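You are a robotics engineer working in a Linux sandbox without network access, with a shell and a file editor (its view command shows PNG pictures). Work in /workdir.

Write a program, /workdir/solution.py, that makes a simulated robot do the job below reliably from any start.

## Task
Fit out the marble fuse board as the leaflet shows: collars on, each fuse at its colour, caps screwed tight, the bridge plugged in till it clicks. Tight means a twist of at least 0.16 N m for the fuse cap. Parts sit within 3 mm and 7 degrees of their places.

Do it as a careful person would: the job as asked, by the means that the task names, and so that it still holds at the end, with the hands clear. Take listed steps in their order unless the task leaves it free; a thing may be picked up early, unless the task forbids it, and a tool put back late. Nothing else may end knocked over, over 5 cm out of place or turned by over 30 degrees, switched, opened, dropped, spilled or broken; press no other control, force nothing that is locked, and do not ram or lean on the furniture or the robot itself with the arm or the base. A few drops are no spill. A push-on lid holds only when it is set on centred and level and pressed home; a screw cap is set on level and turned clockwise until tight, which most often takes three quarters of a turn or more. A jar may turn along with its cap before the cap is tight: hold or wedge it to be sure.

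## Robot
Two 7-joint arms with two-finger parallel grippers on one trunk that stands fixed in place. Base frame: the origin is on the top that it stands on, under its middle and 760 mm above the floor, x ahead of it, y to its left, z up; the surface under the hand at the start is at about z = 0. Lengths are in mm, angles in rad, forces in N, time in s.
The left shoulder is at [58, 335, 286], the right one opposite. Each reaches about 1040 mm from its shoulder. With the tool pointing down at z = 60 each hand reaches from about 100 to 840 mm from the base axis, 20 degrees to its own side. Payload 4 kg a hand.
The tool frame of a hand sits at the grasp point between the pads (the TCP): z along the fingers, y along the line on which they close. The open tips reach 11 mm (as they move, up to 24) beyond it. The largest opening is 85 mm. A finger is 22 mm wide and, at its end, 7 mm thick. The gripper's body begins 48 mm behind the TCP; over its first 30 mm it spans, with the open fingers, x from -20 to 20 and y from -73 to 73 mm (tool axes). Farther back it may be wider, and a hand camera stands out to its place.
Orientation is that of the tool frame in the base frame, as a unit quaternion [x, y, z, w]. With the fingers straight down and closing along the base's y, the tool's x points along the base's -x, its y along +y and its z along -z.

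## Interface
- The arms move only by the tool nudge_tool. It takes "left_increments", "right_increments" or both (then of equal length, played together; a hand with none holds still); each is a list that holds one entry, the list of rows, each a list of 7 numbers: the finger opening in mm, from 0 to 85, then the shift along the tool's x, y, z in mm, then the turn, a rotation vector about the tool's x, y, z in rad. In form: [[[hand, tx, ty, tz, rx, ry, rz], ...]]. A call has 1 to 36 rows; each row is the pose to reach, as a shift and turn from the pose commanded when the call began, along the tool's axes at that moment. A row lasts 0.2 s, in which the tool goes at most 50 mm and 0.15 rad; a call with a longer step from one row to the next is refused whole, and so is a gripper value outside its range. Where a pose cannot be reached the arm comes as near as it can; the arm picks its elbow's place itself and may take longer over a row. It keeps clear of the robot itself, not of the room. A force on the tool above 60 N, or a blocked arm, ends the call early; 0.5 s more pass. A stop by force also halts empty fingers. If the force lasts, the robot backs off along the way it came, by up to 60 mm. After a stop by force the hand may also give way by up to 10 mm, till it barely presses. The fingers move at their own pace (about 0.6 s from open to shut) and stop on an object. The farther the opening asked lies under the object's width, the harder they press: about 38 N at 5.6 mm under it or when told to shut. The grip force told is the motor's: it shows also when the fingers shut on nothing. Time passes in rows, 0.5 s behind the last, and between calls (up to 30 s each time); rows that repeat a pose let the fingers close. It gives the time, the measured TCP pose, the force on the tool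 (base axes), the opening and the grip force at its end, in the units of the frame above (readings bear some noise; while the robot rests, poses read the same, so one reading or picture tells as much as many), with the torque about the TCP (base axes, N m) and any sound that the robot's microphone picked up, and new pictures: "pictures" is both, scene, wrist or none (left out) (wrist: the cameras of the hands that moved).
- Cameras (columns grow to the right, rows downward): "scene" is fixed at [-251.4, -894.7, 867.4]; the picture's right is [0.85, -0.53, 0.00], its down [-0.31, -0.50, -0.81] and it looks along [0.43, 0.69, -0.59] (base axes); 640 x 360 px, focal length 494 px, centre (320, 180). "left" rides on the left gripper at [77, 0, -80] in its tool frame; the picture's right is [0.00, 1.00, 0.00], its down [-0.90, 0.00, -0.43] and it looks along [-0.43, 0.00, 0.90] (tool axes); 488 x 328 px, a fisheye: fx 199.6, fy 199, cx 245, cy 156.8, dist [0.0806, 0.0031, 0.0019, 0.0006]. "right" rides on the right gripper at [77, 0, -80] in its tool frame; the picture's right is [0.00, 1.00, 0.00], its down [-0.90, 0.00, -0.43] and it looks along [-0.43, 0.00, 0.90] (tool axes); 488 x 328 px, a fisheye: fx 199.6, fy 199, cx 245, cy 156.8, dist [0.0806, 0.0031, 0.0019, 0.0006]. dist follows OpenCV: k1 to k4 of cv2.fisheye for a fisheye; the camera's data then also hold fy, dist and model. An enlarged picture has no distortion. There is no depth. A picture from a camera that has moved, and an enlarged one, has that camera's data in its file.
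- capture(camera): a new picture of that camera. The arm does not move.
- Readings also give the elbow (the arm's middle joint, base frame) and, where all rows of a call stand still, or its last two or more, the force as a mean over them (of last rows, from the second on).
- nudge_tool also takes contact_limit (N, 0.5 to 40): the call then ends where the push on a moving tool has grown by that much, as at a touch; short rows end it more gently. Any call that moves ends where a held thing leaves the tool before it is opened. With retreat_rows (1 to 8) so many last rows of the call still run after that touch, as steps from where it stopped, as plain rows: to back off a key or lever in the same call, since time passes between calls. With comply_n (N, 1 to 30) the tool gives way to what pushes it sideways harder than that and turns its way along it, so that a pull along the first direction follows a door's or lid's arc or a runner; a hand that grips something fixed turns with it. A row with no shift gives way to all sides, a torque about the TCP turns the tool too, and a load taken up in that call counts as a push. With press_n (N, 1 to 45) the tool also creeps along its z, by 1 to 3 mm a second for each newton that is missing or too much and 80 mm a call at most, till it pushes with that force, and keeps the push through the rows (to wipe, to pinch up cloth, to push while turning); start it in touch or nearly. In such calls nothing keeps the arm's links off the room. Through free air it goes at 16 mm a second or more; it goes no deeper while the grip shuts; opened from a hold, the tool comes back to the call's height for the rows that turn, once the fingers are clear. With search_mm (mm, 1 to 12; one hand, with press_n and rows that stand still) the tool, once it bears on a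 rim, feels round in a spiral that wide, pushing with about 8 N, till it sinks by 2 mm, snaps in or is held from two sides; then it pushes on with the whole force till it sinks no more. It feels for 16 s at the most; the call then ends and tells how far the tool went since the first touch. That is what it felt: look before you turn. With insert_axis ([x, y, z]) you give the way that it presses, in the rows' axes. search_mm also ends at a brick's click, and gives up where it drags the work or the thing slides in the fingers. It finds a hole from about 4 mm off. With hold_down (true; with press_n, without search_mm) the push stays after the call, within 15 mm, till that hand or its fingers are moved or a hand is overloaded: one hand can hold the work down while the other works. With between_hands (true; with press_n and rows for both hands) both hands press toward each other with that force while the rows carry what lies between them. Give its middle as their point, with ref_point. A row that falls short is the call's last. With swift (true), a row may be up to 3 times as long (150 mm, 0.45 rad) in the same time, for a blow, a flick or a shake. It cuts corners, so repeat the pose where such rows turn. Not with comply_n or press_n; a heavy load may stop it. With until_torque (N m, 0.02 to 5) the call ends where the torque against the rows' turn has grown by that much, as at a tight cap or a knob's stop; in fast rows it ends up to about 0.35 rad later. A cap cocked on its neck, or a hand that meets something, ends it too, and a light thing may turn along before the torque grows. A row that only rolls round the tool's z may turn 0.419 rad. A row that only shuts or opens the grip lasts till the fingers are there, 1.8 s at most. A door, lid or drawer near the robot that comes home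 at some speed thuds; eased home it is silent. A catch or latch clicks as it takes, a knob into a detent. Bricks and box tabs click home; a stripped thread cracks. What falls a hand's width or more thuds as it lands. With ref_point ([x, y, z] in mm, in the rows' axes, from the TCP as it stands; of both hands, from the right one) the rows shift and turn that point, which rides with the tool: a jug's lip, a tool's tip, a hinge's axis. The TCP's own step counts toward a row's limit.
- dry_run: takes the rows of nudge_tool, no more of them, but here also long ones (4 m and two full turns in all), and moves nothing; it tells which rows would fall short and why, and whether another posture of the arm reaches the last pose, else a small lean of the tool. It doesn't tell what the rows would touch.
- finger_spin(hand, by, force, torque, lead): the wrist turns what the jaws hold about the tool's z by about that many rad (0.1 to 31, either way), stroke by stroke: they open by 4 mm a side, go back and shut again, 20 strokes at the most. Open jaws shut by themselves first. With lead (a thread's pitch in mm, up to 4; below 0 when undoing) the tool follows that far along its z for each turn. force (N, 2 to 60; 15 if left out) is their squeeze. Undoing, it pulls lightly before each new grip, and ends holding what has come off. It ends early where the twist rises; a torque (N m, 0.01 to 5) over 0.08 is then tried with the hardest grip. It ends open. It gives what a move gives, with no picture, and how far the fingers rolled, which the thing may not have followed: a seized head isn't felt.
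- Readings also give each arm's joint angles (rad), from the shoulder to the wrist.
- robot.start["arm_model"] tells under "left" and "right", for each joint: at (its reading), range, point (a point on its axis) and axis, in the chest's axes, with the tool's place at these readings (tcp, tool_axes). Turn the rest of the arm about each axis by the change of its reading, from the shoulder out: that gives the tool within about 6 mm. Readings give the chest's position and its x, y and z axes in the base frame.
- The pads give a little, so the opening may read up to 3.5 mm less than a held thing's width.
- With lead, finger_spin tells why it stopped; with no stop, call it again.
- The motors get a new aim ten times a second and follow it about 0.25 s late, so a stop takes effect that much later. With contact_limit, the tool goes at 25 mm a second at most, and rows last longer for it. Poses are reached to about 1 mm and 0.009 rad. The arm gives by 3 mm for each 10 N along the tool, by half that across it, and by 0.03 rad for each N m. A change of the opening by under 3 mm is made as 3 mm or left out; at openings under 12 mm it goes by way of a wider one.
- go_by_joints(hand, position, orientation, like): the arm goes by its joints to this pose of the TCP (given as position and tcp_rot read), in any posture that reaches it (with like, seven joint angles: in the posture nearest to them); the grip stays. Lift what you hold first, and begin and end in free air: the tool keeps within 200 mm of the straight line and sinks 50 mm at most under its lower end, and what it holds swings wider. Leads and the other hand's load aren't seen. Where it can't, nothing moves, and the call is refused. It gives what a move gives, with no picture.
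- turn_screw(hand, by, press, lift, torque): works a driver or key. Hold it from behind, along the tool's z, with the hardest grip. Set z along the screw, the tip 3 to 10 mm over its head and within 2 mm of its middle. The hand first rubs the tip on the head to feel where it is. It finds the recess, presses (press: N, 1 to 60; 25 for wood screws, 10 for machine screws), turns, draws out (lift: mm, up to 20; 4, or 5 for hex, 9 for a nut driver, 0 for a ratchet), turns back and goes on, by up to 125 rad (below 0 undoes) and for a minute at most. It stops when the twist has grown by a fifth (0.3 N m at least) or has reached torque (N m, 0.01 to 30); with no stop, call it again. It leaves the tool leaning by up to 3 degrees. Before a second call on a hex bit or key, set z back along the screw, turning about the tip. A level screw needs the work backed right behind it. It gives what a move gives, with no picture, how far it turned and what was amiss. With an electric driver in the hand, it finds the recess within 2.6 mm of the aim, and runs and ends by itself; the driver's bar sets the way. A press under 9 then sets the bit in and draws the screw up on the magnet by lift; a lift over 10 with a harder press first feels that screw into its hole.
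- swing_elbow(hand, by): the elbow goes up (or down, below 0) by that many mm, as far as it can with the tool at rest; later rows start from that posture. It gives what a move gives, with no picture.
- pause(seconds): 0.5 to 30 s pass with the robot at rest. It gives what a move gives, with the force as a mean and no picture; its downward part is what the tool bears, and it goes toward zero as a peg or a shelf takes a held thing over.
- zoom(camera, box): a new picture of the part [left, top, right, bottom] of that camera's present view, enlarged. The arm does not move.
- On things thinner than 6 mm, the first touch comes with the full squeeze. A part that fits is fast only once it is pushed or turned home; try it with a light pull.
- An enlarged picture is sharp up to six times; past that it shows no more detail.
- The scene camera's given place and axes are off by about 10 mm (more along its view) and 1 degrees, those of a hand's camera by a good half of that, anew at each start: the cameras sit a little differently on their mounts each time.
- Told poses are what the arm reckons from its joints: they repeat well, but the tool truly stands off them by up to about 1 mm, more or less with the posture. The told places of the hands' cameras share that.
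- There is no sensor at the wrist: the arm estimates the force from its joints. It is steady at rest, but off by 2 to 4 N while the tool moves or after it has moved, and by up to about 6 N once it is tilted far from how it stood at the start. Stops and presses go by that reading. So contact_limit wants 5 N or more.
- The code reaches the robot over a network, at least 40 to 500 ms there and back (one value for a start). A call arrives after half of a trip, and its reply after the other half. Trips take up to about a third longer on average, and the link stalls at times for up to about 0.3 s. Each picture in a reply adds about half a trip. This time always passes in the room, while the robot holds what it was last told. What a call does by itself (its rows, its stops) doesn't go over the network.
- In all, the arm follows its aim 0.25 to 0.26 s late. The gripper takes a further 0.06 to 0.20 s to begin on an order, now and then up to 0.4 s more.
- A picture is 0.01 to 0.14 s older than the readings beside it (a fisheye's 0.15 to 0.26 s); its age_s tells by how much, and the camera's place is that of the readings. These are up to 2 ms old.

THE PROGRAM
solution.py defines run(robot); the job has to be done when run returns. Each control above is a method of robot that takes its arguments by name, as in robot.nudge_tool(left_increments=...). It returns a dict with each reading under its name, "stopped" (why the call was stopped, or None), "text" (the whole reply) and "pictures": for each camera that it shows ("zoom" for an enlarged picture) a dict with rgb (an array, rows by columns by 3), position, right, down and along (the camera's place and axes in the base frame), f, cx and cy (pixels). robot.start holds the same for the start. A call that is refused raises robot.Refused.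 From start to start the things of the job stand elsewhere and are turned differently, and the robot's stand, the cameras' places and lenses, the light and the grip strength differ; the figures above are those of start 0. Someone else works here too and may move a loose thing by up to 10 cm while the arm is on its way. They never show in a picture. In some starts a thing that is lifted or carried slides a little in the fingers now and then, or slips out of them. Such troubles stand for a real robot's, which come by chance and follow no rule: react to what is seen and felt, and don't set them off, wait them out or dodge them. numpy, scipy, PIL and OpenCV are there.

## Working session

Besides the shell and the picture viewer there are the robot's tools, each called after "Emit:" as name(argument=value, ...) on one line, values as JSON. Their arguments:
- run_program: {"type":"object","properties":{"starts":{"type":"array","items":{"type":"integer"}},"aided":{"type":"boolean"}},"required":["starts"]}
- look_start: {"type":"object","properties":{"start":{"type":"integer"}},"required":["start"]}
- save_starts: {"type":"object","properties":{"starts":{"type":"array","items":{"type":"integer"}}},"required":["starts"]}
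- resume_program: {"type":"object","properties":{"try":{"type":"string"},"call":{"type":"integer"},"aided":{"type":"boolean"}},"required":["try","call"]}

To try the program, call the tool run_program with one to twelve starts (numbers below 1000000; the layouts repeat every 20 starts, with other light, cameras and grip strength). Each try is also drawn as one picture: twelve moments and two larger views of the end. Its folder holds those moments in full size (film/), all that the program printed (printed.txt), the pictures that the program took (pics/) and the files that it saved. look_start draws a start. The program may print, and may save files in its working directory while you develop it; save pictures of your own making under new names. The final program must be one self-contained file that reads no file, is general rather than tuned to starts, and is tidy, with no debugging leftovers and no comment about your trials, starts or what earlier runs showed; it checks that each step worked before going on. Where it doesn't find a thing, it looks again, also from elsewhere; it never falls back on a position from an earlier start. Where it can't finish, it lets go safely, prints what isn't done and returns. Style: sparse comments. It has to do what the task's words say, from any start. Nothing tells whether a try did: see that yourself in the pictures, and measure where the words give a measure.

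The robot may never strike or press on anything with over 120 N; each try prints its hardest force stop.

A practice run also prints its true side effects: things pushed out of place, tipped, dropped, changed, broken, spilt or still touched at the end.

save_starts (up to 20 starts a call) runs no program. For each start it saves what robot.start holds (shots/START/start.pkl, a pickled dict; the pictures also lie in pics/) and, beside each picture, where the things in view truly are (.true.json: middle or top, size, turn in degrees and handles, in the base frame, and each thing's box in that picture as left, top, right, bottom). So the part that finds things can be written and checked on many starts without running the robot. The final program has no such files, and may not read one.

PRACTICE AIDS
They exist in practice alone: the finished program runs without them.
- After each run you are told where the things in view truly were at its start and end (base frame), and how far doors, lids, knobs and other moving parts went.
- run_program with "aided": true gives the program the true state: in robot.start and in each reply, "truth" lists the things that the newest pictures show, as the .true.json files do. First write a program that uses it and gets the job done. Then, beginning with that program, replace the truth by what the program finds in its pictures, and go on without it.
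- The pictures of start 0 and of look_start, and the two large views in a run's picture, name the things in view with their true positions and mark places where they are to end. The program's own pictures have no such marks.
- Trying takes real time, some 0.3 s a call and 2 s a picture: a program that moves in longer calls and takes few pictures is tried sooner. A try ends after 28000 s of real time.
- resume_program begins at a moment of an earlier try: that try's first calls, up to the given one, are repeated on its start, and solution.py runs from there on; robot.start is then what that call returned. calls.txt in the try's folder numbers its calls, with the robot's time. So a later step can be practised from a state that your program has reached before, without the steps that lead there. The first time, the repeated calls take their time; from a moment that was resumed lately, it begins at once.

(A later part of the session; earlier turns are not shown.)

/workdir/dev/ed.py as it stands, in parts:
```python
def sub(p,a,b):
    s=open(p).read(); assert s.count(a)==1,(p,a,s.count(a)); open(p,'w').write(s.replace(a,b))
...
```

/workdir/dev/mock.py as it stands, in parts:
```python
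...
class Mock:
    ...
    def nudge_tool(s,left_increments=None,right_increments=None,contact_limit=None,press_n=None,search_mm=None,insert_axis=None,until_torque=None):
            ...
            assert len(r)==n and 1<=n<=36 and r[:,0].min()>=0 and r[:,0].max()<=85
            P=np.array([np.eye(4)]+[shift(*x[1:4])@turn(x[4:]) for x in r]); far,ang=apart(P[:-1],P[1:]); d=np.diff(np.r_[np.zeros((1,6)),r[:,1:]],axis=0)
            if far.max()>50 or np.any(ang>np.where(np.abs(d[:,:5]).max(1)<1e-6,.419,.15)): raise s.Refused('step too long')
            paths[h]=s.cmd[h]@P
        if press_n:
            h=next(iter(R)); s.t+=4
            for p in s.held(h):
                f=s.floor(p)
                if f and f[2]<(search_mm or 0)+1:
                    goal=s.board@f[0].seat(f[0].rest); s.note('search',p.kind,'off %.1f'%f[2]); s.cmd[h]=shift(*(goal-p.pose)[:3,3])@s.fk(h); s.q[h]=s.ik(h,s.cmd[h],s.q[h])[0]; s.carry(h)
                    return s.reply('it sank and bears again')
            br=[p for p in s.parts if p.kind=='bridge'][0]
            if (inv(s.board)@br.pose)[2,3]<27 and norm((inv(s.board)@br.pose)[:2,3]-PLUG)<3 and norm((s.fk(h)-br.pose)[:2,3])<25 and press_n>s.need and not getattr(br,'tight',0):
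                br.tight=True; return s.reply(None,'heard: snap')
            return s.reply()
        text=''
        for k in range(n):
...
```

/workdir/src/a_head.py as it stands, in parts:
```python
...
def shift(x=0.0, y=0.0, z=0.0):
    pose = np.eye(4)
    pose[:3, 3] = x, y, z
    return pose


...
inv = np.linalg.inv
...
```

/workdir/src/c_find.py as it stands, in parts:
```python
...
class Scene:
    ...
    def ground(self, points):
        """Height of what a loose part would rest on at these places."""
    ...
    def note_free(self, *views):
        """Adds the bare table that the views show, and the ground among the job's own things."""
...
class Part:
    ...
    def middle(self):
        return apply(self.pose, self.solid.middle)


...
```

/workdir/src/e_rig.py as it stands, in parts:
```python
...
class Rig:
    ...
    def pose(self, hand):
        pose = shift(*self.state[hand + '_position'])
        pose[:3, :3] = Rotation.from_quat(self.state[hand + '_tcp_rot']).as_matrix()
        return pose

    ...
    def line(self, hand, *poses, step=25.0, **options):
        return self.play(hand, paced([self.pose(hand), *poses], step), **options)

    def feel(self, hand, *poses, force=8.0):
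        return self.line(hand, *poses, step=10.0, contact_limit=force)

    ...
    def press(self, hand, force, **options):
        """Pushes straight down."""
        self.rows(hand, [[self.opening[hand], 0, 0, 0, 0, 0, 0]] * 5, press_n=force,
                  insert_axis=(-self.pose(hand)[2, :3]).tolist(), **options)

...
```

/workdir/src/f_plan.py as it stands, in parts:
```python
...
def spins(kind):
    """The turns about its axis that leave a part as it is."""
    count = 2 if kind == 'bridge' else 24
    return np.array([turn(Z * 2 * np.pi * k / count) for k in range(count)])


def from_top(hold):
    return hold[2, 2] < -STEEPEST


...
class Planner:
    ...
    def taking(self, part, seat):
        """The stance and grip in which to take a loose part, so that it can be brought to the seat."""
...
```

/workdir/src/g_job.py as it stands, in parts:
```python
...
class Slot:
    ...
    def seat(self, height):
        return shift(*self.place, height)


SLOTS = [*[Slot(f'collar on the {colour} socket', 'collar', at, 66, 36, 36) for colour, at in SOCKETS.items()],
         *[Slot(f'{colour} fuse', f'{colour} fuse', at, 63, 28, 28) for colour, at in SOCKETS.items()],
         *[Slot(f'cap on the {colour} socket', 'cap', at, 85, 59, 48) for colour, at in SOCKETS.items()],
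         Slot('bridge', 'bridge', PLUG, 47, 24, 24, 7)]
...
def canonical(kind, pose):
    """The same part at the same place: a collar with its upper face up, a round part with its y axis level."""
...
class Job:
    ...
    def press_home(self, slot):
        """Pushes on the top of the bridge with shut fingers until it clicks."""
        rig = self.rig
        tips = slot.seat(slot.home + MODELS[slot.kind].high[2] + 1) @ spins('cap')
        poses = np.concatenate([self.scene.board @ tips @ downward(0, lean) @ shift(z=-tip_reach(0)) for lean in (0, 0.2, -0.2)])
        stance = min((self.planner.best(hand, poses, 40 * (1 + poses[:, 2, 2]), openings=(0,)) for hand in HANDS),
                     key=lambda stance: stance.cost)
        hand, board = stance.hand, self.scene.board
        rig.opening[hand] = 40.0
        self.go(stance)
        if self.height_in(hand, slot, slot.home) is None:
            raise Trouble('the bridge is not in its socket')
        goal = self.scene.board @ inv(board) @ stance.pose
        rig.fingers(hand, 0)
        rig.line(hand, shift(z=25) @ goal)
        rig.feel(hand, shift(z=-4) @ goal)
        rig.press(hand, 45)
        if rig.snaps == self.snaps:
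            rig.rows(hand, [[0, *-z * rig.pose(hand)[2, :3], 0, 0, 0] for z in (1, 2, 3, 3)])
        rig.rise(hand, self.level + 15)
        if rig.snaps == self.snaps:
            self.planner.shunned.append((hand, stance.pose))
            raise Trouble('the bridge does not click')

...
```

```bash
cd /workdir; cat src/c_find.py; cat src/b_solid.py
```

```text
# ---------------------------------------------------------------- finding

def level_grid(height, pitch):
    x, y = np.meshgrid(np.arange(20, 720, pitch), np.arange(-720, 720, pitch), indexing='ij')
    return np.stack([x, y, 0 * x + height], -1).astype(float)


class Scene:
    """The board, the wooden plates, the loose and the fitted parts, and the ground that is free of other things."""

    def __init__(self, robot):
        self.robot = robot
        self.board = None
        self.plates = []
        self.loose = []
        self.fitted = {}
        self.grid = level_grid(0, 10)
        self.free = np.zeros(self.grid.shape[:2], bool)
        self.outside = np.zeros(self.free.shape)

    def things(self, but=None, board=True, loose=True):
        things = [*self.plates, *[(part.solid, part.pose) for part in self.loose if loose and part is not but]]
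        things += [(MODELS[kind], self.board @ seat) for kind, seat in self.fitted.values()]
        return things + [(BOARD, self.board)] if board and self.board is not None else things

    def ground(self, points):
        """Height of what a loose part would rest on at these places."""
        height = np.zeros(len(points))
        slabs = [(solid.boxes[0], pose) for solid, pose in self.plates + [(BOARD, self.board)] if pose is not None]
        for slab, pose in slabs:
            inside = np.all(np.abs(apply(inv(pose), points)[:, :2]) < slab[3:5], 1)
            height[inside] = slab[5]
        return height

    def note_free(self, *views):
        """Adds the bare table that the views show, and the ground among the job's own things."""
        for view in views:
            self.free |= ndimage.binary_opening(chance_plan(view, 0, 10)[1][..., TABLE] > 0.8)
        sure = [(part.solid, part.pose) for part in self.loose if part.score > 0.5]
        corners = [apply(pose, solid.edges[::5, :3])[:, :2] for solid, pose in self.things(loose=False) + sure + self.robot]
        sides = ConvexHull(np.concatenate(corners)).equations
        self.free |= (self.grid[..., :2] @ sides[:, :2].T + sides[:, 2]).max(-1) < 50
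        self.outside = 10 * (ndimage.distance_transform_edt(~self.free) - ndimage.distance_transform_edt(self.free))

    def beyond(self, points):
        """How far the points lie outside the free ground; negative inside it."""
        cells = np.moveaxis(points[..., :2] - self.grid[0, 0, :2], -1, 0) / 10
        return ndimage.map_coordinates(self.outside, cells, order=1, mode='nearest')


class Part:
    def __init__(self, kind, pose, score):
        self.kind, self.pose, self.score = kind, pose, score
        self.solid = MODELS[kind]

    @property
    def middle(self):
        return apply(self.pose, self.solid.middle)


@functools.lru_cache(maxsize=None)
def stances(kind):
    """The ways in which a part can rest on z = 0, with its middle above the origin."""
    solid = MODELS[kind]
    upright, upturned, lying = np.eye(4), turn(X * np.pi), turn(X * np.pi / 2)
    ways = {'collar': [(upright, 1, 1), (lying, 6, 2)],
            'bridge': [(upright, 9, 2), (lying, 18, 1), (upturned, 6, 2), (turn(Y * np.pi / 2), 12, 1)]}
    poses = []
    for way, count, fold in ways.get(kind, [(upright, 1, 1), (upturned, 1, 1), (lying, 16, 1)]):
        pose = way @ shift(*-solid.middle)
        pose = shift(z=-apply(pose, solid.edges[:, :3])[:, 2].min()) @ pose
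        poses += [turn(Z * 2 * np.pi * k / count / fold) @ pose for k in range(count)]
    return np.array(poses)


def plan_of(view, height, pitch):
    """Places on a level grid that the view shows clear of the hands, their pixels, and the grid's shape."""
    places = level_grid(height, pitch)
    pixels = view.project(places)
    seen = view.shows(pixels)
    seen[seen] = np.isinf(cast_all(view.hands, view.eye, unit(places[seen] - view.eye))[0])
    return places, pixels, seen


def chance_plan(view, height, pitch):
    places, pixels, seen = plan_of(view, height, pitch)
    chances = np.zeros((*seen.shape, STUFFS), np.float32)
    chances[seen] = view.chances(pixels[seen])
    return places, chances


def blobs(places, mask, least, most):
    marks, count = ndimage.label(mask)
    sizes = np.bincount(marks.ravel())
    return [places[marks == k] for k in range(1, count + 1) if least <= sizes[k] <= most]


def find_board(views, others, expected=None):
    """The board's pose as it looks in the best of the views, or None. Any two of its coloured labels fix it."""
    guesses = []
    for view in views:
        poses = [] if expected is None else [shift(*by) @ expected for by in itertools.product((0, -9, 9, -18, 18), repeat=2)]
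        places, chances = chance_plan(view, 20, 3)
        labels = [(SOCKETS[colour][0], blob.mean(0)) for colour, paint in PAINT.items()
                  for blob in blobs(places, ndimage.gaussian_filter(chances[..., paint], 1) > 0.35, 55, 260)]
        for (x_a, a), (x_b, b) in itertools.combinations(labels, 2):
            if x_b > x_a and abs(norm(b - a) - (x_b - x_a)) < 0.12 * (x_b - x_a) + 8:
                poses.append(shift(*(a + b)[:2] / 2) @ turn(Z * np.arctan2(*(b - a)[1::-1])) @ shift(-(x_a + x_b) / 2, 58))
        guesses += [(view.likeness(BOARD, pose, others, 40), pose, view) for pose in poses]
    best = 0.15, None
    for _, pose, view in sorted(guesses, key=lambda g: -g[0])[:4]:
        for reach in (14, 6):
            pose, support = fit(BOARD, pose, [view], others, ROUGHLY_FLAT, reach=reach)
        best = max(best, (support * view.likeness(BOARD, pose, others, 40), pose), key=lambda b: b[0])
    return best[1]


def reconcile(views, boards):
    """Moves the camera on its mount until the boards that its views show are one; that board."""
    camera, corners = views[0].camera, BOARD.edges[::60, :3]
    mount, shown = camera.mount, [view.project(apply(board, corners)) for view, board in zip(views, boards)]

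    def board_at(state):
        return levelled(boards[0]) @ shift(*state[6:8]) @ turn(Z * state[8])

    def misfit(state):
        camera.mount = mount @ nudged(np.eye(4), state[:6])
        gaps = [view.project(apply(board_at(state), corners)) - pixels for view, pixels in zip(views, shown)]
        return np.r_[np.ravel(gaps) / 4, state[:6] / MOUNT_DOUBT]

    state = least_squares(misfit, np.zeros(9), x_scale='jac').x
    misfit(state)
    return board_at(state)


def levelled(pose):
    return shift(*pose[:2, 3]) @ turn(Z * np.arctan2(pose[1, 0], pose[0, 0]))


def find_plates(view, others):
    places, chances = chance_plan(view, 10, 3)
    wood = ndimage.binary_opening(chances[..., WOOD] + chances[..., BRASS] > 0.5, iterations=1)
    found = []
    for blob in blobs(places, ndimage.binary_closing(wood, iterations=2), 1500, 5000):
        centre, sides, angle = cv2.minAreaRect(blob[:, :2].astype(np.float32))
        if not np.allclose(sorted(sides), (150, 230), atol=28):
            continue
        pose = shift(*centre) @ turn(Z * np.radians(angle + 90 * (sides[0] > sides[1])))
        pose, support = fit(Solid(PLATE, pitch=4.0), pose, [view], others, FLAT, reach=12)
        tries = [(solid, levelled(pose) @ turn(Z * half)) for solid in PLATES for half in (0, np.pi)]
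        scores = [block_contrast(view, *t) for t in tries]
        found.append((support, tries[np.argmax(scores)]))
    return found


def block_contrast(view, solid, pose):
    """The block on a plate is of a redder wood than the plate around it."""
    places = np.array([(x, y, 10.0) for x in range(-70, 71, 4) for y in range(-110, 111, 4)])
    block = solid.boxes[1]
    gap = np.max(np.maximum(block[:2] - places[:, :2], places[:, :2] - block[3:5]), 1)
    places[gap < 0, 2] = block[5]
    pixels = view.project(apply(pose, places))
    colours = np.log(view.colours(pixels) + 12)
    redness = colours @ (1, -1.35, 0.35)
    wood = view.shows(pixels) & (view.chances(pixels)[:, WOOD] > 0.4)
    top, around = redness[wood & (gap < -1)], redness[wood & (gap > 6) & (gap < 30)]
    if min(len(top), len(around)) < 8:
        return 0.0
    return (np.mean(top[:, None] > around + 0.015) - 0.5) * len(top) ** 0.25


class Search:
    """Looks in one view for what the known things do not explain."""

    def __init__(self, view, scene, known=()):
        self.view, self.scene = view, scene
        self.others = [*scene.things(loose=False), *known, *scene.robot]
        pure = view.camera.chances(view.rgb)
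        self.chances = pure @ LOOKS.T
        self.light = view.rgb.mean(2)
        grid = np.stack(np.meshgrid(*[np.arange(2, n + 2, 4.0) for n in view.size]), -1)
        rays = view.rays(grid.reshape(-1, 2))
        far, stuff, which = (a.reshape(grid.shape[:2]) for a in cast_all([*view.hands, *self.others], view.eye, rays))
        grow = lambda a: a.repeat(4, 0).repeat(4, 1)[:view.size[1], :view.size[0]]
        self.far = grow(far)
        self.masked = grow(ndimage.binary_dilation((which >= 0) & (which < len(view.hands)), iterations=2))
        stuff = grow(np.where(which < 0, TABLE, stuff))
        usual = np.take_along_axis(self.chances, stuff[..., None], 2)[..., 0]
        bare = pure[..., TABLE] + pure[..., WOOD] + 0.8 * pure[..., BRASS]
        self.plain = np.clip(np.where(np.isin(stuff, (TABLE, WOOD)), bare, usual + (stuff == OTHER_STUFF)), 0, 1)

    def cells(self, pixels):
        cells = np.clip(pixels + 0.5, 0, self.view.size - 1).astype(int)
        return cells[..., 1], cells[..., 0]

    def scores(self, solid, pose, moves, count=20):
        """For each move: how well the colours in and around the solid's outline agree with it."""
        view = self.view
        corners = view.project(apply(pose, solid.edges[:, :3]))
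        margin = 6 * view.f / norm(pose[:3, 3] - view.eye)
        grid = np.stack(np.meshgrid(*np.linspace(corners.min(0) - margin, corners.max(0) + margin, count).T), -1)
        grid = grid.reshape(-1, 2)
        far, stuff = solid.cast(apply(inv(pose), view.eye), view.rays(grid) @ pose[:3, :3])
        inside = np.isfinite(far)
        around = ndimage.binary_dilation(inside.reshape(count, count), iterations=count // 7).ravel() & ~inside
        pixels = grid + (view.project(pose[:3, 3] + moves) - view.project(pose[:3, 3]))[:, None]
        cells = self.cells(pixels)
        free = view.shows(pixels, 0) & ~self.masked[cells]
        seen = free & inside & (self.far[cells] > far - 3)
        match, plain = self.chances[(*cells, stuff)], self.plain[cells]
        mean = lambda value, where: np.sum(value * where, 1) / (where.sum(1) + 1e-6)
        total, weights = 0.0, 1e-6
        for s in np.unique(stuff[inside]):
            where = seen & (stuff == s)
            weight, agree = where.sum(1) ** 0.4, mean(match, where)
            if s == GLASS:
                light = self.light[cells]
                agree = np.clip(6 - 6 * mean(light, where) / (mean(light, seen & ~where) + 1), 0, 1)
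            total, weights = total + weight * np.log(0.04 + agree), weights + weight
        whole = np.minimum(1, 1.3 * mean(free, inside[None])) * np.minimum(1, 3 * mean(seen, inside[None]))
        new = np.minimum(1, 1.6 * mean(1 - plain, seen))
        return np.exp(total / weights) * mean(plain, free & around) * whole ** 2 * new

    def seeds(self, key, near, within):
        places, pixels, seen = plan_of(self.view, 28, 3)
        cells = self.cells(pixels)
        odd = np.where(seen & ~self.masked[cells], 1 - self.plain[cells], 0)
        wide = ndimage.distance_transform_edt(odd > 0.5) > 11
        wide = ndimage.binary_propagation(wide, mask=ndimage.binary_opening(odd > 0.5, iterations=4))
        plan = odd * self.chances[(*cells, key)] * ~ndimage.binary_dilation(wide, iterations=4)
        if near is not None:
            plan *= norm(places[..., :2] - near[:2], axis=2) < within
        plan = ndimage.uniform_filter(plan, 7) * (ndimage.maximum_filter(plan, 7) > 0.5)
        for _ in range(16):
            cell = np.unravel_index(plan.argmax(), plan.shape)
            if plan[cell] < (0.22 if key in (DARK, WHITE) else 0.05):
                return
            plan[norm(places - places[cell], axis=2) < 27] = 0
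            yield places[cell]

    def parts(self, kinds, near=None, within=None):
        """All parts of these kinds that the view shows, the surest first."""
        moves = np.array([(x, y, 0.0) for x in np.arange(-21, 22, 3.5) for y in np.arange(-21, 22, 3.5)])
        found = []
        for kind in kinds:
            solid, guesses, tried = MODELS[kind], [], []
            for seed in self.seeds(KEY_STUFF[kind], near, within):
                base = shift(*seed[:2], self.scene.ground(seed[None])[0])
                for pose in base @ stances(kind):
                    score = self.scores(solid, pose, moves, 14)
                    guesses.append((score.max() * self.odds(kind, pose) ** 2, shift(*moves[score.argmax()]) @ pose))
            for score, pose in sorted(guesses, key=lambda g: -g[0]):
                rivals = [(s, t) for s, t in tried if norm(apply(t, solid.middle) - apply(pose, solid.middle)) < 24]
                if score > 0.16 and len(rivals) < 4 and all(score > 0.6 * s and t[:3, 2] @ pose[:3, 2] < 0.9 for s, t in rivals):
                    tried.append((score, pose))
                    found.append(self.settle(kind, pose, thorough=False))
        kept = []
        for part in sorted(found, key=lambda p: -p.score):
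            if part.score > SURE and all(norm(part.middle - k.middle) > 26 for k in kept):
                kept.append(part)
        return kept

    def settle(self, kind, pose, thorough=True):
        """Fits a loose part from a rough pose: flat on its ground or, at an edge, propped on it."""
        solid = MODELS[kind]
        middle = apply(pose, solid.middle)
        ring = 0.7 * solid.radius * np.array([(np.cos(a), np.sin(a), 0) for a in np.arange(12) * np.pi / 6])
        heights = self.scene.ground(middle + ring)
        up = np.abs(pose[2, :3]).argmax()
        flat = nudged(shift(*middle), np.r_[0, 0, 0, np.cross(pose[:3, up] * np.sign(pose[2, up]), Z)]) @ pose
        lowest = apply(flat, solid.edges[:, :3])[:, 2].min()
        starts = [(level, np.zeros(3), 0.025) for level in set(heights if thorough else self.scene.ground(middle[None]))]
        if len(starts) > 1:
            rise = unit(ring.T @ (heights - heights.mean()))
            starts.append((heights.min() + 0.6 * np.ptp(heights), 0.22 * np.cross(rise, Z), 0.1))
        found = []
        for level, lean, doubt in starts:
            sight = middle - self.view.eye
            start = nudged(shift(*middle), np.r_[sight * (level - lowest) / sight[2], lean]) @ flat
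            fitted, support = fit(solid, start, [self.view], self.others, (5, 5, 40 * doubt, doubt, doubt, 0.25))
            found.append(Part(kind, fitted, self.judge(kind, fitted, support)))
        return max(found, key=lambda part: part.score)

    def refit(self, part):
        """Fits a loose part from its last pose, however it rests."""
        pose, support = fit(part.solid, part.pose, [self.view], self.others, (4, 4, 2, 0.06, 0.06, 0.15))
        return Part(part.kind, pose, 0.92 * self.judge(part.kind, pose, support))

    def covers(self, part):
        pixel = self.view.project(part.middle)
        return self.view.shows(pixel, 25) and not self.masked[self.cells(pixel)]

    def judge(self, kind, pose, support):
        colours = self.scores(MODELS[kind], pose, np.zeros((1, 3)), 36)[0]
        return float(np.sqrt(support * colours)) * self.odds(kind, pose)

    def odds(self, kind, pose):
        """Lower for a way of resting that a part seldom keeps."""
        if kind == 'collar':
            return 1.0 if abs(pose[2, 2]) > 0.7 else 0.7
        if kind == 'bridge':
            holders = [apply(p, s.boxes[1, :6].reshape(2, 3).mean(0)) for s, p in self.scene.plates]
            holders += [apply(self.scene.board, np.r_[PLUG, 0])] if self.scene.board is not None else []
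            held = pose[2, 2] > 0.7 and any(norm((h - pose[:3, 3])[:2]) < 25 for h in holders)
            return 1.0 if held or abs(pose[2, 1]) > 0.7 else 0.7
        return 0.8 if kind != 'cap' and pose[2, 2] < -0.7 else 1.0


# ---------------------------------------------------------------- solid models

STUFFS = 12
OTHER_STUFF, WHITE, BRASS, DARK, GREEN, RED, BLUE, WOOD, TABLE, GLASS, GLOSS, SHEEN = range(STUFFS)


def box(stuff, x, y, z, bevel=0.0):
    return 'box', (x[0], y[0], z[0], x[1], y[1], z[1], bevel, stuff)


def tube(stuff, z, radius, bore=0.0, at=(0.0, 0.0)):
    low, high = radius if isinstance(radius, tuple) else (radius, radius)
    return 'tube', (*at, *z, low, high, bore, stuff)


class Solid:
    """Boxes and upright, possibly tapered or hollow cylinders, each of one stuff."""

    def __init__(self, *pieces, pitch=2.0):
        self.boxes = np.array([p for kind, p in pieces if kind == 'box'], float).reshape(-1, 8)
        self.tubes = np.array([p for kind, p in pieces if kind == 'tube'], float).reshape(-1, 8)
        self.stuff = np.r_[self.boxes[:, 7], self.tubes[:, 7]].astype(int)
        self.pitch = pitch
        edges = [e for b in self.boxes for e in self.box_edges(b)] + [e for t in self.tubes for e in self.rims(t)]
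        self.edges = np.concatenate(edges)
        self.low, self.high = self.edges[:, :3].min(0), self.edges[:, :3].max(0)
        self.middle = (self.low + self.high) / 2
        self.radius = norm(self.edges[:, :3] - self.middle, axis=1).max()

    def spread(self, length):
        count = int(np.clip(length / self.pitch, 1, 48))
        return (np.arange(count) + 0.5) / count

    def box_edges(self, b):
        """Rows of place, direction, the way in to the centre of the bevel, and its radius."""
        for k, i, j in ((0, 1, 2), (1, 2, 0), (2, 0, 1)):
            s = self.spread(b[k + 3] - b[k] - 2 * b[6])
            for high_i, high_j in itertools.product((0, 1), repeat=2):
                rows = np.zeros((len(s), 10))
                rows[:, k] = b[k] + b[6] + s * (b[k + 3] - b[k] - 2 * b[6])
                rows[:, [i, j, 3 + k, 9]] = b[i + 3 * high_i], b[j + 3 * high_j], 1, b[6]
                rows[:, [6 + i, 6 + j]] = b[6] * (1 - 2 * high_i), b[6] * (1 - 2 * high_j)
                yield rows

    def rims(self, t):
        for z, r in ((t[2], t[4]), (t[3], t[5]), (t[2], t[6]), (t[3], t[6])):
            if r > 0:
                a = 2 * np.pi * self.spread(max(2 * np.pi * r, 12 * self.pitch))
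                rows = np.zeros((len(a), 10))
                rows[:, :5] = np.c_[t[0] + r * np.cos(a), t[1] + r * np.sin(a), 0 * a + z, -np.sin(a), np.cos(a)]
                yield rows

    def outline(self, eye):
        """All edges, with the flanks of the cylinders as they are seen from the eye."""
        rows = [self.edges]
        for x, y, z0, z1, r0, r1, _, _ in self.tubes[self.tubes[:, 3] - self.tubes[:, 2] > 1.5]:
            to = eye - (x, y, z0)
            cosine = (r0 + (r1 - r0) * to[2] / (z1 - z0)) / (norm(to[:2]) + 1e-9)
            s = self.spread(z1 - z0)[:, None]
            for sign in (1, -1) if abs(cosine) < 1 else ():
                a = np.arctan2(to[1], to[0]) + sign * np.arccos(cosine)
                low, high = (np.array([x + r * np.cos(a), y + r * np.sin(a), z]) for r, z in ((r0, z0), (r1, z1)))
                rows.append(np.c_[low + s * (high - low), 0 * s + unit(high - low), np.zeros((len(s), 4))])
        return np.concatenate(rows)

    def cast(self, eye, rays):
        """Distance to the first hit, and its stuff, for each ray."""
        rays = np.where(np.abs(rays) < 1e-7, 1e-7, rays).astype(np.float32)
        dx, dy, dz = rays.T[:, :, None]
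        near = ((self.boxes[:, :3] - eye).astype(np.float32)[None] / rays[:, None]).T
        far = ((self.boxes[:, 3:6] - eye).astype(np.float32)[None] / rays[:, None]).T
        enter, leave = np.minimum(near, far).max(0).T, np.maximum(near, far).min(0).T
        hits = [np.where((enter <= leave) & (enter > 0), enter, np.inf)]
        if len(self.tubes):
            x, y, z0, z1, r0, r1, bore, _ = (self.tubes - [*eye, eye[2], 0, 0, 0, 0]).T.astype(np.float32)
            slope = (r1 - r0) / (z1 - z0)
            best = np.full((len(rays), len(x)), np.inf, np.float32)
            for z, r in ((z0, r0), (z1, r1)):
                t = z / dz
                off = (t * dx - x) ** 2 + (t * dy - y) ** 2
                best = np.where((off <= r * r) & (off >= bore * bore) & (t > 0) & (t < best), t, best)
            for r, k, sign in ((r0 - slope * z0, slope, -1), (bore, 0 * slope, 1)):
                a = dx * dx + dy * dy - (k * dz) ** 2 + 1e-9
                b = dx * x + dy * y + k * r * dz
                square = b * b - a * (x * x + y * y - r * r)
                t = (b + sign * np.sqrt(np.maximum(square, 0))) / a
                best = np.where((square > 0) & (t * dz >= z0) & (t * dz <= z1) & (t > 0) & (t < best), t, best)
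            hits.append(best)
        hits = np.concatenate(hits, 1)
        far = hits.min(1)
        return far, np.where(np.isfinite(far), self.stuff[hits.argmin(1)], OTHER_STUFF)

    def distance(self, points):
        """Signed distance from the surface, with the bores filled."""
        best = np.full(points.shape[:-1], np.inf, np.float32)
        x, y, z = np.moveaxis(points, -1, 0)
        gaps = [(np.maximum(b[0] - x, x - b[3]), np.maximum(b[1] - y, y - b[4]), np.maximum(b[2] - z, z - b[5]))
                for b in self.boxes]
        gaps += [(np.hypot(x - t[0], y - t[1]) - max(t[4], t[5]), np.maximum(t[2] - z, z - t[3])) for t in self.tubes]
        for gap in gaps:
            gap = np.array(gap)
            best = np.minimum(best, norm(np.maximum(gap, 0), axis=0) + np.minimum(gap.max(0), 0))
        return best


def cast_all(things, eye, rays):
    """Like Solid.cast for pairs of solid and pose; also tells which of them was hit."""
    far, stuff, which = np.full(len(rays), np.inf), np.zeros(len(rays), int), np.full(len(rays), -1)
    for k, (solid, pose) in enumerate(things):
        to = apply(pose, solid.middle) - eye
        near = np.flatnonzero(to @ to - np.maximum(rays @ to, 0) ** 2 < solid.radius ** 2 + 25)
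        t, s = solid.cast(apply(inv(pose), eye), rays[near] @ pose[:3, :3])
        front = t < far[near]
        far[near[front]], stuff[near[front]], which[near[front]] = t[front], s[front], k
    return far, stuff, which
```

```bash
cd /workdir; cat src/c_see.py; cat dev/hooks.py dev/mk.sh dev/rec.py dev/ed.py
```

```text
# ---------------------------------------------------------------- seeing

FLAT = (10, 10, 0.4, 0.002, 0.002, 0.1)
ROUGHLY_FLAT = (10, 10, 8, 0.015, 0.015, 0.1)
MOUNT_DOUBT = (6, 6, 10, 0.012, 0.012, 0.012)
SURE = 0.3


def colour_table():
    """For each colour, with the marble at 200, the chance of each stuff."""
    levels = np.log((np.arange(48) + 0.5) ** 2 / 8 + 12)
    r, g, b = (c.ravel() for c in np.meshgrid(levels, levels, levels, indexing='ij'))
    tone = np.c_[(r + g + b) / 3, r - g, b - g] * 100
    odds = np.zeros((len(tone), STUFFS))
    odds[:, OTHER_STUFF] = 2e-8
    for stuff, weight, light, red, blue, *spread, red_slope, blue_slope, blue_by_red in COLOURS:
        off = tone - (light, red, blue)
        off[:, 2] -= blue_slope * off[:, 0] + blue_by_red * off[:, 1]
        off[:, 1] -= red_slope * off[:, 0]
        odds[:, stuff] += weight / np.prod(spread) * (1 + np.sum((off / spread) ** 2, 1) / 12) ** -7.5
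    return (odds / odds.sum(1, keepdims=True)).astype(np.float32).reshape(48, 48, 48, STUFFS)


class Camera:
    """What is known of a hand's camera: its place on the tool and the colour that it gives to marble."""

    table = None

    def __init__(self, mount):
        self.told = self.mount = mount
        self.white = np.array([185.0, 172.0, 158.0])
        if Camera.table is None:
            Camera.table = colour_table()

    def chances(self, colours):
        cell = np.clip(np.sqrt(colours * (1600 / self.white)), 0, 47).astype(np.uint8)
        return self.table[cell[..., 0], cell[..., 1], cell[..., 2]]


class View:
    """An enlarged picture, with the hands that stood in it."""

    def __init__(self, picture, camera, tool, hands):
        self.rgb = cv2.GaussianBlur(picture['rgb'].astype(np.float32), (0, 0), 0.7)
        self.f, self.centre = picture['f'], np.array([picture['cx'], picture['cy']]) - 0.5
        self.size = np.array(self.rgb.shape[1::-1])
        self.camera, self.tool, self.hands = camera, tool, hands

    @property
    def pose(self):
        return self.tool @ self.camera.mount

    @property
    def eye(self):
        return self.pose[:3, 3]

    def project(self, points):
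        local = apply(inv(self.pose), points)
        return local[..., :2] / np.maximum(local[..., 2:], 1e-3) * self.f + self.centre

    def rays(self, pixels):
        return unit(np.c_[(pixels - self.centre) / self.f, np.ones(len(pixels))]) @ self.pose[:3, :3].T

    def shows(self, pixels, margin=3):
        return np.all((pixels > margin) & (pixels < self.size - 1 - margin), -1)

    def colours(self, pixels):
        flat = np.clip(pixels, -9, 9999).reshape(-1, 2).astype(np.float32)
        rows = np.resize(flat, (len(flat) // 1024 + 1, 1024, 2))
        found = cv2.remap(self.rgb, rows, None, cv2.INTER_LINEAR, borderMode=cv2.BORDER_REPLICATE)
        return found.reshape(-1, 3)[:len(flat)].reshape(*pixels.shape[:-1], 3)

    def chances(self, pixels):
        return self.camera.chances(self.colours(pixels))

    def surface(self, solid, pose, others, count=22):
        """Pixels on a grid at which the solid shows, their stuff, and which share of it they are."""
        pixels = self.project(apply(pose, solid.edges[:, :3]))
        low, high = np.clip([pixels.min(0), pixels.max(0)], -self.size, 2 * self.size)
        grid = np.stack(np.meshgrid(*np.linspace(low, high, count).T), -1).reshape(-1, 2)
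        far, stuff, _ = cast_all([(solid, pose)], self.eye, self.rays(grid))
        grid, stuff, far = (a[np.isfinite(far)] for a in (grid, stuff, far))
        seen = self.shows(grid) & (cast_all([*others, *self.hands], self.eye, self.rays(grid))[0] > far - 3)
        return grid[seen], stuff[seen], seen.sum() / max(len(seen), 1)

    def likeness(self, solid, pose, others, count=22):
        """How well the colours agree with the solid at that pose, from 0 to 1."""
        pixels, stuff, _ = self.surface(solid, pose, others, count)
        match = np.sum(self.chances(pixels) * LOOKS[stuff], 1)
        kinds = [(np.sqrt(np.sum(stuff == s)), match[stuff == s].mean()) for s in set(stuff) - {OTHER_STUFF}]
        return sum(n * m for n, m in kinds) / (sum(n for n, _ in kinds) + 0.5)


class Edges:
    """The edges of a solid that a view should show, each with the steps in colour found across it."""

    def __init__(self, view, solid, pose, others, reach):
        self.view = view
        eye = apply(inv(pose), view.eye)
        rows = solid.outline(eye)
        shown = view.shows(view.project(apply(pose, rows[:, :3])))
        rows, flank = rows[shown], np.flatnonzero(shown) >= len(solid.edges)
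        sight = rows[:, :3] - eye
        depth = norm(sight, axis=1)
        across = unit(np.cross(rows[:, 3:6], sight))
        (far_a, a), (far_b, b) = (solid.cast(eye, unit(sight + s * across)) for s in (-0.12, 0.12))
        gap_a, gap_b = np.minimum(far_a - depth, 99), np.minimum(far_b - depth, 99)
        step = np.abs(gap_a - gap_b) > 2.5
        keep = (np.abs(np.minimum(gap_a, gap_b)) < np.where(flank, 5, 0.9)) & (step | (a != b) & (rows[:, 9] == 0))
        keep &= (a != OTHER_STUFF) | (b != OTHER_STUFF)
        keep &= norm(np.cross(rows[:, 3:6], unit(sight)), axis=1) > 0.3
        for side in (-1.5, 1.5):
            rays = unit(sight[keep] + side * across[keep]) @ pose[:3, :3].T
            keep[keep] = cast_all([*others, *view.hands], view.eye, rays)[0] > depth[keep] - 4
        outward = across * np.where(gap_a < gap_b, 1, -1)[:, None]
        self.points = (rows[:, :3] + rows[:, 6:9] + rows[:, 9:] * outward)[keep]
        self.count = len(self.points)
        if not self.count:
            return
        world = apply(pose, self.points)
        self.start = view.project(world)
        along = unit(view.project(world + 0.1 * rows[keep, 3:6] @ pose[:3, :3].T) - self.start)
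        normal = along[:, ::-1] * (1, -1)
        side = np.sum((view.project(world + 0.1 * across[keep] @ pose[:3, :3].T) - self.start) * normal, 1)
        self.normal = normal * np.sign(side)[:, None]
        self.scale = view.f / np.median(depth[keep])
        self.search(along, a[keep], b[keep], reach)

    def search(self, along, a, b, reach):
        pace = max(0.8, reach * self.scale / 14, self.scale / 5)
        width = int(np.clip(1.0 * self.scale / pace, 2, 5))
        half = int(reach * self.scale / pace) + width + 3
        offsets = np.arange(-half, half + 1) * pace
        line = self.start[:, None] + offsets[:, None] * self.normal[:, None]
        colours = np.mean([self.view.colours(line + s * pace * along[:, None]) for s in (-1.5, 0, 1.5)], 0)
        slope = norm(np.gradient(colours, axis=1), axis=2)
        strength = slope / (slope + 3 + 0.03 * colours.mean(2))
        chances = self.view.camera.chances(colours)
        is_a, is_b = (np.sum(chances * LOOKS[s][:, None], 2) for s in (a, b))
        lead = is_a - is_b
        change = np.r_[-np.ones(width), 0, np.ones(width)] / -width
        change = ndimage.correlate1d(lead, change, axis=1, mode='nearest')
        change /= np.where((a == OTHER_STUFF) | (b == OTHER_STUFF), 0.8, 1.4)[:, None]
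        lighter = -np.gradient(colours.mean(2), axis=1) * 1.7 / (slope + 1e-6)
        change += 0.5 * lighter * np.clip(LIGHTNESS[a] - LIGHTNESS[b], -0.6, 0.6)[:, None]
        before, after = np.roll(slope, 1, 1), np.roll(slope, -1, 1)
        peak = (slope >= before) & (slope > after) & self.view.shows(line, 1)
        peak[:, [0, -1]] = False
        self.offsets = offsets + pace * np.clip((after - before) / (4 * slope - 2 * after - 2 * before + 1e-6), -1, 1)
        self.quality = peak * strength ** 2 * np.clip(0.2 + change, 0, 1)

    def match(self, pose, blur):
        """For each edge, how far off the matching step lies, in pixels, and the weight of that match."""
        now = np.sum((self.view.project(apply(pose, self.points)) - self.start) * self.normal, 1)
        off = self.offsets - now[:, None]
        share = self.quality * np.exp(-0.5 * (off / (blur * self.scale + 0.4)) ** 2)
        total = share.sum(1)
        return np.sum(share * off, 1) / (total + 1e-9), total / (total + 0.12)

    def slopes(self, pose, frame):
        """Change of each edge's offset with a shift and turn of the solid in that frame."""
        world = apply(pose, self.points)
        local = apply(inv(self.view.pose), world)
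        push = np.c_[self.normal, -np.sum(self.normal * local[:, :2], 1) / local[:, 2]] * self.view.f / local[:, 2:]
        push = push @ self.view.pose[:3, :3].T @ frame[:3, :3]
        return np.c_[push, np.cross(apply(inv(frame), world), push)]


def nudged(frame, step):
    return frame @ shift(*step[:3]) @ turn(step[3:]) @ inv(frame)


def fit(solid, pose, views, others, doubt, axes=None, reach=5.0, mount_doubt=None):
    """The pose, near the one given, at which the solid's edges lie on those in the views, and their support.

    doubt is how far off the given pose may be: along and about the axes, or else those of the base.
    With mount_doubt the place of the camera on the tool is fitted too.
    """
    frame = shift(*apply(pose, solid.middle))
    if axes is not None:
        frame[:3, :3] = axes[:3, :3]
    prior = 1 / np.r_[doubt, [] if mount_doubt is None else mount_doubt] ** 2
    camera, given, state = views[0].camera, pose, np.zeros(len(prior))
    mount, support = camera.mount, 0.0
    for span in [r for r in (reach, reach / 2, reach / 4) if r > 1.6] + [1.5]:
        sets = [e for e in (Edges(view, solid, pose, others, span) for view in views) if e.count > 5]
        if not sets:
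            return pose, 0.0
        for blur in span * np.array([0.6, 0.45, 0.35, 0.25, 0.2, 0.2]):
            matrix, pull, weights = np.diag(prior), -prior * state, []
            for edges in sets:
                off, weight = edges.match(pose, blur)
                slopes = edges.slopes(pose, shift(*state[:3] @ frame[:3, :3].T) @ frame)
                if mount_doubt is not None:
                    slopes = np.c_[slopes, -edges.slopes(pose, edges.view.pose)]
                weights.append(weight)
                weight = weight * min(1, 60 / edges.count) / ((0.1 + 0.5 * blur) * edges.scale + 0.3) ** 2
                matrix, pull = matrix + slopes.T * weight @ slopes, pull + slopes.T * weight @ off
            state = state + np.linalg.solve(matrix, pull)
            pose = nudged(frame, state[:6]) @ given
            if mount_doubt is not None:
                camera.mount = mount @ nudged(np.eye(4), state[6:])
            support = np.concatenate(weights).mean()
    return pose, support


# ---- development recorder
import pickle as _pickle, time as _time, sys as _sys, traceback as _tb, os as _os
class _Recorder:
    def __init__(s, robot):
        s._r = robot; s.start = robot.start; s.Refused = robot.Refused; s._f = open('calls.pkl', 'wb'); s._t0 = _time.time(); s._t = 0
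        _pickle.dump(robot.start, s._f); s._f.flush()
    def __getattr__(s, name):
        def call(**kw):
            if s._t > _LIMIT or _time.time() - s._t0 > _REAL: raise SystemExit('time limit')
            fr = _sys._getframe(1); st = []
            while fr is not None and len(st) < 9:
                st.append('%s:%d' % (fr.f_code.co_name, fr.f_lineno)); fr = fr.f_back
            try: r = getattr(s._r, name)(**kw)
            except s._r.Refused as e:
                _pickle.dump((name, kw, str(e), st, _time.time() - s._t0), s._f); s._f.flush(); raise
            s._t = r.get('t', s._t) or s._t
            _pickle.dump((name, kw, r, st, _time.time() - s._t0), s._f); s._f.flush()
            return r
        return call
_run = run
def run(robot):
    rec = _Recorder(robot)
    open('program.py', 'w').write(_SOURCE)
    try: _run(rec)
    except SystemExit as e: print('ABORT', e)
    print('sim time %.0f real %.0f' % (rec._t, _time.time() - rec._t0))
#!/bin/sh
# dev build with recorder: mk.sh [sim limit] [real limit] [extra file]
cd /workdir; dev/build.sh > dev/prog.py
[ -n "$3" ] && cat "$3" >> dev/prog.py
{ cat dev/prog.py; echo "_LIMIT=${1:-900}; _REAL=${2:-7200}"; python3 -c "print('_SOURCE='+repr(open('dev/prog.py').read()))"; cat dev/hooks.py; } > solution.py
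python3 -c "import ast;ast.parse(open('solution.py').read())"
import pickle,sys,glob,os,re,time
os.environ['OMP_NUM_THREADS']=os.environ['OPENBLAS_NUM_THREADS']='1'
def load_prog(path=None):
    if path: exec(compile(open(path).read(),path,'exec'),globals())
    else:
        for n in 'a_head b_solid b_things b_colours c_see c_find d_arm e_rig f_plan g_job'.split():
            exec(compile(open(f'/workdir/src/{n}.py').read(),f'/workdir/src/{n}.py','exec'),globals())
    np.set_printoptions(suppress=True,precision=2,linewidth=200)
def rundir(n): return sorted(glob.glob('/workdir/runs/*_start%s'%n))[-1] if '_' not in str(n) else '/workdir/runs/'+n
def records(n):
    f=open(rundir(n)+'/calls.pkl','rb'); start=pickle.load(f); R=[]
    while True:
        try: R.append(pickle.load(f))
        except EOFError: return start,R
def pose_of(r,h):
    T=shift(*r[h+'_position']); T[:3,:3]=Rotation.from_quat(r[h+'_tcp_rot']).as_matrix(); return T
def mont(ims,cols,out='/workdir/pics/m.png',sc=1):
    ims=[cv2.resize(i,None,fx=sc,fy=sc,interpolation=cv2.INTER_AREA if sc<1 else cv2.INTER_CUBIC) for i in ims]
    H=max(i.shape[0] for i in ims); W=max(i.shape[1] for i in ims)
    M=np.zeros(((len(ims)+cols-1)//cols*H,cols*W,3),np.uint8)
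    for k,i in enumerate(ims): M[k//cols*H:k//cols*H+i.shape[0],k%cols*W:k%cols*W+i.shape[1]]=i
    cv2.imwrite(out,M[...,::-1])
def line(k,rec,arms,prev):
    name,kw,r,st,real=rec
    where='<'.join(s.split(':')[0] for s in st if s.split(':')[0] not in('call','rows','play','line','in_reach','persist','<genexpr>','run','<listcomp>','<module>','fill'))[:38]
    if isinstance(r,str): return '%3d %s %s REFUSED %s'%(k,name,where,r)
    hs=[h for h in HANDS if h+'_increments' in kw or kw.get('hand')==h or kw.get('camera')==h]
    out='%3d %5.1f %-5s %-38s'%(k,r.get('t',0) or 0,name[:5],where)
    if name=='zoom': return out+hs[0][0]
    if name=='dry_run': return out+r['text'][-150:].replace('\n',' ')
    for h in hs:
        q=np.array(r[h+'_joint angles']); n=len(kw[h+'_increments'][0]) if h+'_increments' in kw else 0
        out+=' %s n%d %s w%.0f F%s Tz%.2f sw%.2f'%(h[0],n,np.round(r[h+'_position']).astype(int),r[h+'_width'],np.round(r[h+'_force']).astype(int),r[h+'_torque'][2],float(np.ravel(arms[h].swivel(q))[0]))
        if VERB: out+=' q%s'%q.round(1)
    ex=[l for l in r['text'].split('\n') if re.search('heard|short|stopped|rolled|since the first|strokes|elbow went',l)]
    return out+' '+' | '.join(e[:110] for e in ex)
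VERB=False
def show(n,a=0,b=9999,pat=None):
    start,R=records(n); arms={h:Arm(start,h) for h in HANDS}
    for k in range(a,min(b,len(R))):
        l=line(k,R[k],arms,None)
        if not pat or re.search(pat,l): print(l)
def zooms(n,ks,cols=4,sc=.8):
    start,R=records(n); ims=[]
    for k in ks:
        if R[k][0]=='zoom':
            im=R[k][2]['pictures']['zoom']['rgb'].copy(); cv2.putText(im,str(k),(5,25),0,.9,(255,255,0),2); ims.append(im)
    mont(ims,cols,sc=sc)
class Stop(BaseException): pass
class Replay:
    class Refused(Exception): pass
    def __init__(s,n,upto=9999): s.start,s.R=records(n); s.k=0; s.upto=upto; s.truth=s.start.get('truth')
    def __getattr__(s,name):
        def call(**kw):
            if s.k>=min(s.upto,len(s.R)): raise Stop()
            rec=s.R[s.k]
            if rec[0]!=name: print('DIVERGED at',s.k,name,rec[0]); raise Stop()
            s.k+=1
            if isinstance(rec[2],str): raise s.Refused(rec[2])
            s.truth=rec[2].get('truth') or s.truth
            return rec[2]
        return call
def replay(n,upto=9999):
    rb=Replay(n,upto); j=Job(rb); j.end=lambda:None
    try: j.run()
    except Stop: pass
    return j,rb
def draw(v,things,others=(),sc=1.5):
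    im=cv2.resize(np.clip(v.rgb*200/v.camera.white,0,255).astype(np.uint8),None,fx=sc,fy=sc,interpolation=cv2.INTER_CUBIC)
    for solid,pose in things:
        e=Edges(v,solid,pose,[o for o in others if o[1] is not pose],1.5)
        if not e.count: continue
        off,w=e.match(pose,0.3)
        for p,ww in zip(e.start,w): cv2.circle(im,tuple(((p+.5)*sc*16-8).astype(int)),20,(0,255,255) if ww>0.4 else (255,0,255),-1,cv2.LINE_AA,4)
    return im
def true_board(truth):
    t=[t for t in truth if t['name']=='marble fuse board']
    return shift(*t[0]['centre'][:2],0)@turn(Z*np.radians(t[0]['yaw'])) if t else None
KIND={'socket collar':'collar','fuse cap':'cap','two pin bridge':'bridge','green fuse':'green fuse','red fuse':'red fuse','blue fuse':'blue fuse'}
if __name__=='__main__':
    load_prog(); VERB='-v' in sys.argv; a=[x for x in sys.argv[1:] if x!='-v']
    show(a[0],int(a[1]) if len(a)>1 else 0,int(a[2]) if len(a)>2 else 9999,a[3] if len(a)>3 else None)
def sub(p,a,b):
    s=open(p).read(); assert s.count(a)==1,(p,a,s.count(a)); open(p,'w').write(s.replace(a,b))
def cut(p,a,z,b):
    s=open(p).read(); assert s.count(a)==1,(p,a,s.count(a)); i=s.index(a); j=s.index(z,i); open(p,'w').write(s[:i]+b+s[j:])
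F,P,R,J,A,S,M=['/workdir/'+x for x in('src/c_find.py','src/f_plan.py','src/e_rig.py','src/g_job.py','src/d_arm.py','src/c_see.py','dev/mock.py')]
```

```bash
cd /workdir; cat > /tmp/e1.py <<'EOF'
exec(open('/workdir/dev/ed.py').read())
sub(J,"MODELS[slot.kind].high[2] + 1) @ spins('cap')","MODELS[slot.kind].high[2] + 8) @ spins('cap')")
sub(J,"""        rig.line(hand, shift(z=25) @ goal)
        rig.feel(hand, shift(z=-4) @ goal)
        rig.press(hand, 45)""","""        rig.line(hand, shift(z=15) @ goal)
        rig.feel(hand, shift(z=-12) @ goal)
        rig.press(hand, 45)""")
sub(M,"if f and f[2]<(search_mm or 0)+1:","if f and search_mm and f[2]<search_mm+1:")
EOF
python3 /tmp/e1.py; cat > /tmp/dbg8.py <<'EOF'
import sys
src=open('/workdir/dev/mock.py').read().split("if __name__")[0]
exec(src)
for lay in range(20):
    m=Mock(lay)
    j=Job(m)
    j.scene.board=m.board; j.scene.plates=m.plates
    j.scene.loose=[Part(p.kind,canonical(p.kind,p.pose),.9) for p in m.parts if p.kind=='bridge']
    for slot in SLOTS[:-1]: j.scene.fitted[slot]=slot.kind,slot.seat(slot.home)
    j.scene.note_free()
    part=j.scene.loose[0]
    t=time.time()
    plan=j.planner.taking(part,m.board@SLOTS[-1].seat(24))
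    print(lay,part.middle.round(),part.pose[2,:3].round(2),'ground',j.scene.ground(part.middle[None]), None if plan is None else (plan[0].hand,round(plan[0].cost,2),plan[1].width,plan[1].opening,from_top(inv(plan[1].pose)),plan[0].pose[2,:3].round(2)),'%.1fs'%(time.time()-t))
EOF
python3 /tmp/dbg8.py; for l in 8 9 4; do python3 - <<EOF
import json
for c in ['scene','right','left']:
    for t in json.load(open('/workdir/shots/$l/pics/000_%s.true.json'%c))['things']:
        if t['name'] in('two pin bridge','cap board'): print($l,c,{k:v for k,v in t.items() if k!='box'})
EOF
done
```

```text
0 [ 304. -374.   19.] [0. 1. 0.] ground [0.] ('left', np.float64(5.17), 40, 57, np.False_, array([-0.2 ,  0.  , -0.98])) 2.0s
1 [ 341. -329.    9.] [0. 1. 0.] ground [0.] ('right', np.float64(7.25), 40, 57, np.False_, array([ 0.,  0., -1.])) 4.7s
2 [ 284. -376.    9.] [0. 1. 0.] ground [0.] ('right', np.float64(9.56), 40, 52, np.False_, array([ 0.31, -0.  , -0.95])) 0.6s
3 [ 350. -355.   33.] [0. 0. 1.] ground [10.] ('right', np.float64(0.72), 40, 57, np.True_, array([ 0.,  0., -1.])) 0.2s
4 [ 214. -288.   19.] [0. 1. 0.] ground [10.] None 0.2s
5 [ 368. -374.    9.] [0. 1. 0.] ground [0.] ('right', np.float64(5.93), 40, 57, np.False_, array([-0.2 ,  0.  , -0.98])) 1.1s
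6 [ 316. -380.   19.] [0. 1. 0.] ground [0.] ('right', np.float64(5.79), 40, 57, np.False_, array([ 0.,  0., -1.])) 1.2s
7 [ 282. -382.    9.] [0. 1. 0.] ground [0.] ('left', np.float64(5.88), 40, 57, np.False_, array([ 0.31, -0.  , -0.95])) 1.5s
8 [ 303. -361.   19.] [0. 1. 0.] ground [0.] None 0.1s
9 [ 318. -367.    9.] [0. 1. 0.] ground [0.] ('right', np.float64(7.17), 40, 52, np.False_, array([ 0.18,  0.  , -0.98])) 1.3s
10 [ 354. -407.   19.] [0. 1. 0.] ground [0.] None 0.2s
11 [ 295. -436.    9.] [0. 1. 0.] ground [0.] ('right', np.float64(4.41), 40, 57, np.False_, array([ 0., -0., -1.])) 0.8s
12 [ 256. -375.   19.] [0. 1. 0.] ground [10.] ('right', np.float64(3.17), 40, 57, np.False_, array([ 0.31,  0.  , -0.95])) 1.5s
13 [ 317. -389.    9.] [0. 1. 0.] ground [0.] ('right', np.float64(5.82), 40, 57, np.False_, array([ 0., -0., -1.])) 0.9s
14 [ 273. -376.    9.] [0. 1. 0.] ground [0.] ('right', np.float64(8.61), 40, 52, np.False_, array([-0.2 , -0.  , -0.98])) 2.3s
15 [ 348. -372.   33.] [0. 0. 1.] ground [10.] ('right', np.float64(1.81), 18, 35, np.True_, array([-0.37,  0.  , -0.93])) 0.3s
16 [ 243. -382.    9.] [0. 1. 0.] ground [0.] ('right', np.float64(8.19), 40, 50, np.False_, array([ 0.31,  0.  , -0.95])) 3.0s
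17 [ 307. -451.    9.] [0. 1. 0.] ground [0.] ('right', np.float64(6.7), 40, 50, np.False_, array([ 0.18,  0.  , -0.98])) 2.7s
18 [ 344. -338.   33.] [0. 0. 1.] ground [10.] ('right', np.float64(0.89), 40, 57, np.True_, array([ 0.,  0., -1.])) 0.2s
19 [ 352. -345.   19.] [0. 1. 0.] ground [0.] ('right', np.float64(3.74), 40, 57, np.False_, array([ 0.,  0., -1.])) 1.2s
8 scene {'name': 'two pin bridge', 'centre': [303.0, -361.0, 15.0], 'size': [40.0, 18.0, 42.0], 'yaw': 106.0, 'tilt': 86, 'foot_top_z': [-1.0, 30.0]}
8 right {'name': 'two pin bridge', 'centre': [303.0, -361.0, 15.0], 'size': [40.0, 18.0, 42.0], 'yaw': 106.0, 'tilt': 86, 'foot_top_z': [-1.0, 30.0]}
8 left {'name': 'two pin bridge', 'centre': [303.0, -361.0, 15.0], 'size': [40.0, 18.0, 42.0], 'yaw': 106.0, 'tilt': 86, 'foot_top_z': [-1.0, 30.0]}
9 scene {'name': 'two pin bridge', 'centre': [318.0, -367.0, 9.0], 'size': [40.0, 18.0, 42.0], 'yaw': -90.0, 'tilt': 90, 'foot_top_z': [0.0, 18.0]}
9 scene {'name': 'cap board', 'centre': [310.0, -230.0, 13.0], 'size': [230.0, 150.0, 26.0], 'yaw': -90.0, 'tilt': 0, 'foot_top_z': [0.0, 26.0]}
9 right {'name': 'two pin bridge', 'centre': [318.0, -367.0, 9.0], 'size': [40.0, 18.0, 42.0], 'yaw': -90.0, 'tilt': 90, 'foot_top_z': [0.0, 18.0]}
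9 right {'name': 'cap board', 'centre': [310.0, -230.0, 13.0], 'size': [230.0, 150.0, 26.0], 'yaw': -90.0, 'tilt': 0, 'foot_top_z': [0.0, 26.0]}
9 left {'name': 'two pin bridge', 'centre': [318.0, -367.0, 9.0], 'size': [40.0, 18.0, 42.0], 'yaw': -90.0, 'tilt': 90, 'foot_top_z': [0.0, 18.0]}
9 left {'name': 'cap board', 'centre': [310.0, -230.0, 13.0], 'size': [230.0, 150.0, 26.0], 'yaw': -90.0, 'tilt': 0, 'foot_top_z': [0.0, 26.0]}
4 scene {'name': 'two pin bridge', 'centre': [214.0, -288.0, 19.0], 'size': [40.0, 18.0, 42.0], 'yaw': -13.0, 'tilt': 90, 'foot_top_z': [10.0, 28.0]}
4 right {'name': 'two pin bridge', 'centre': [214.0, -288.0, 19.0], 'size': [40.0, 18.0, 42.0], 'yaw': -13.0, 'tilt': 90, 'foot_top_z': [10.0, 28.0]}
4 left {'name': 'two pin bridge', 'centre': [214.0, -288.0, 19.0], 'size': [40.0, 18.0, 42.0], 'yaw': -13.0, 'tilt': 90, 'foot_top_z': [10.0, 28.0]}
```

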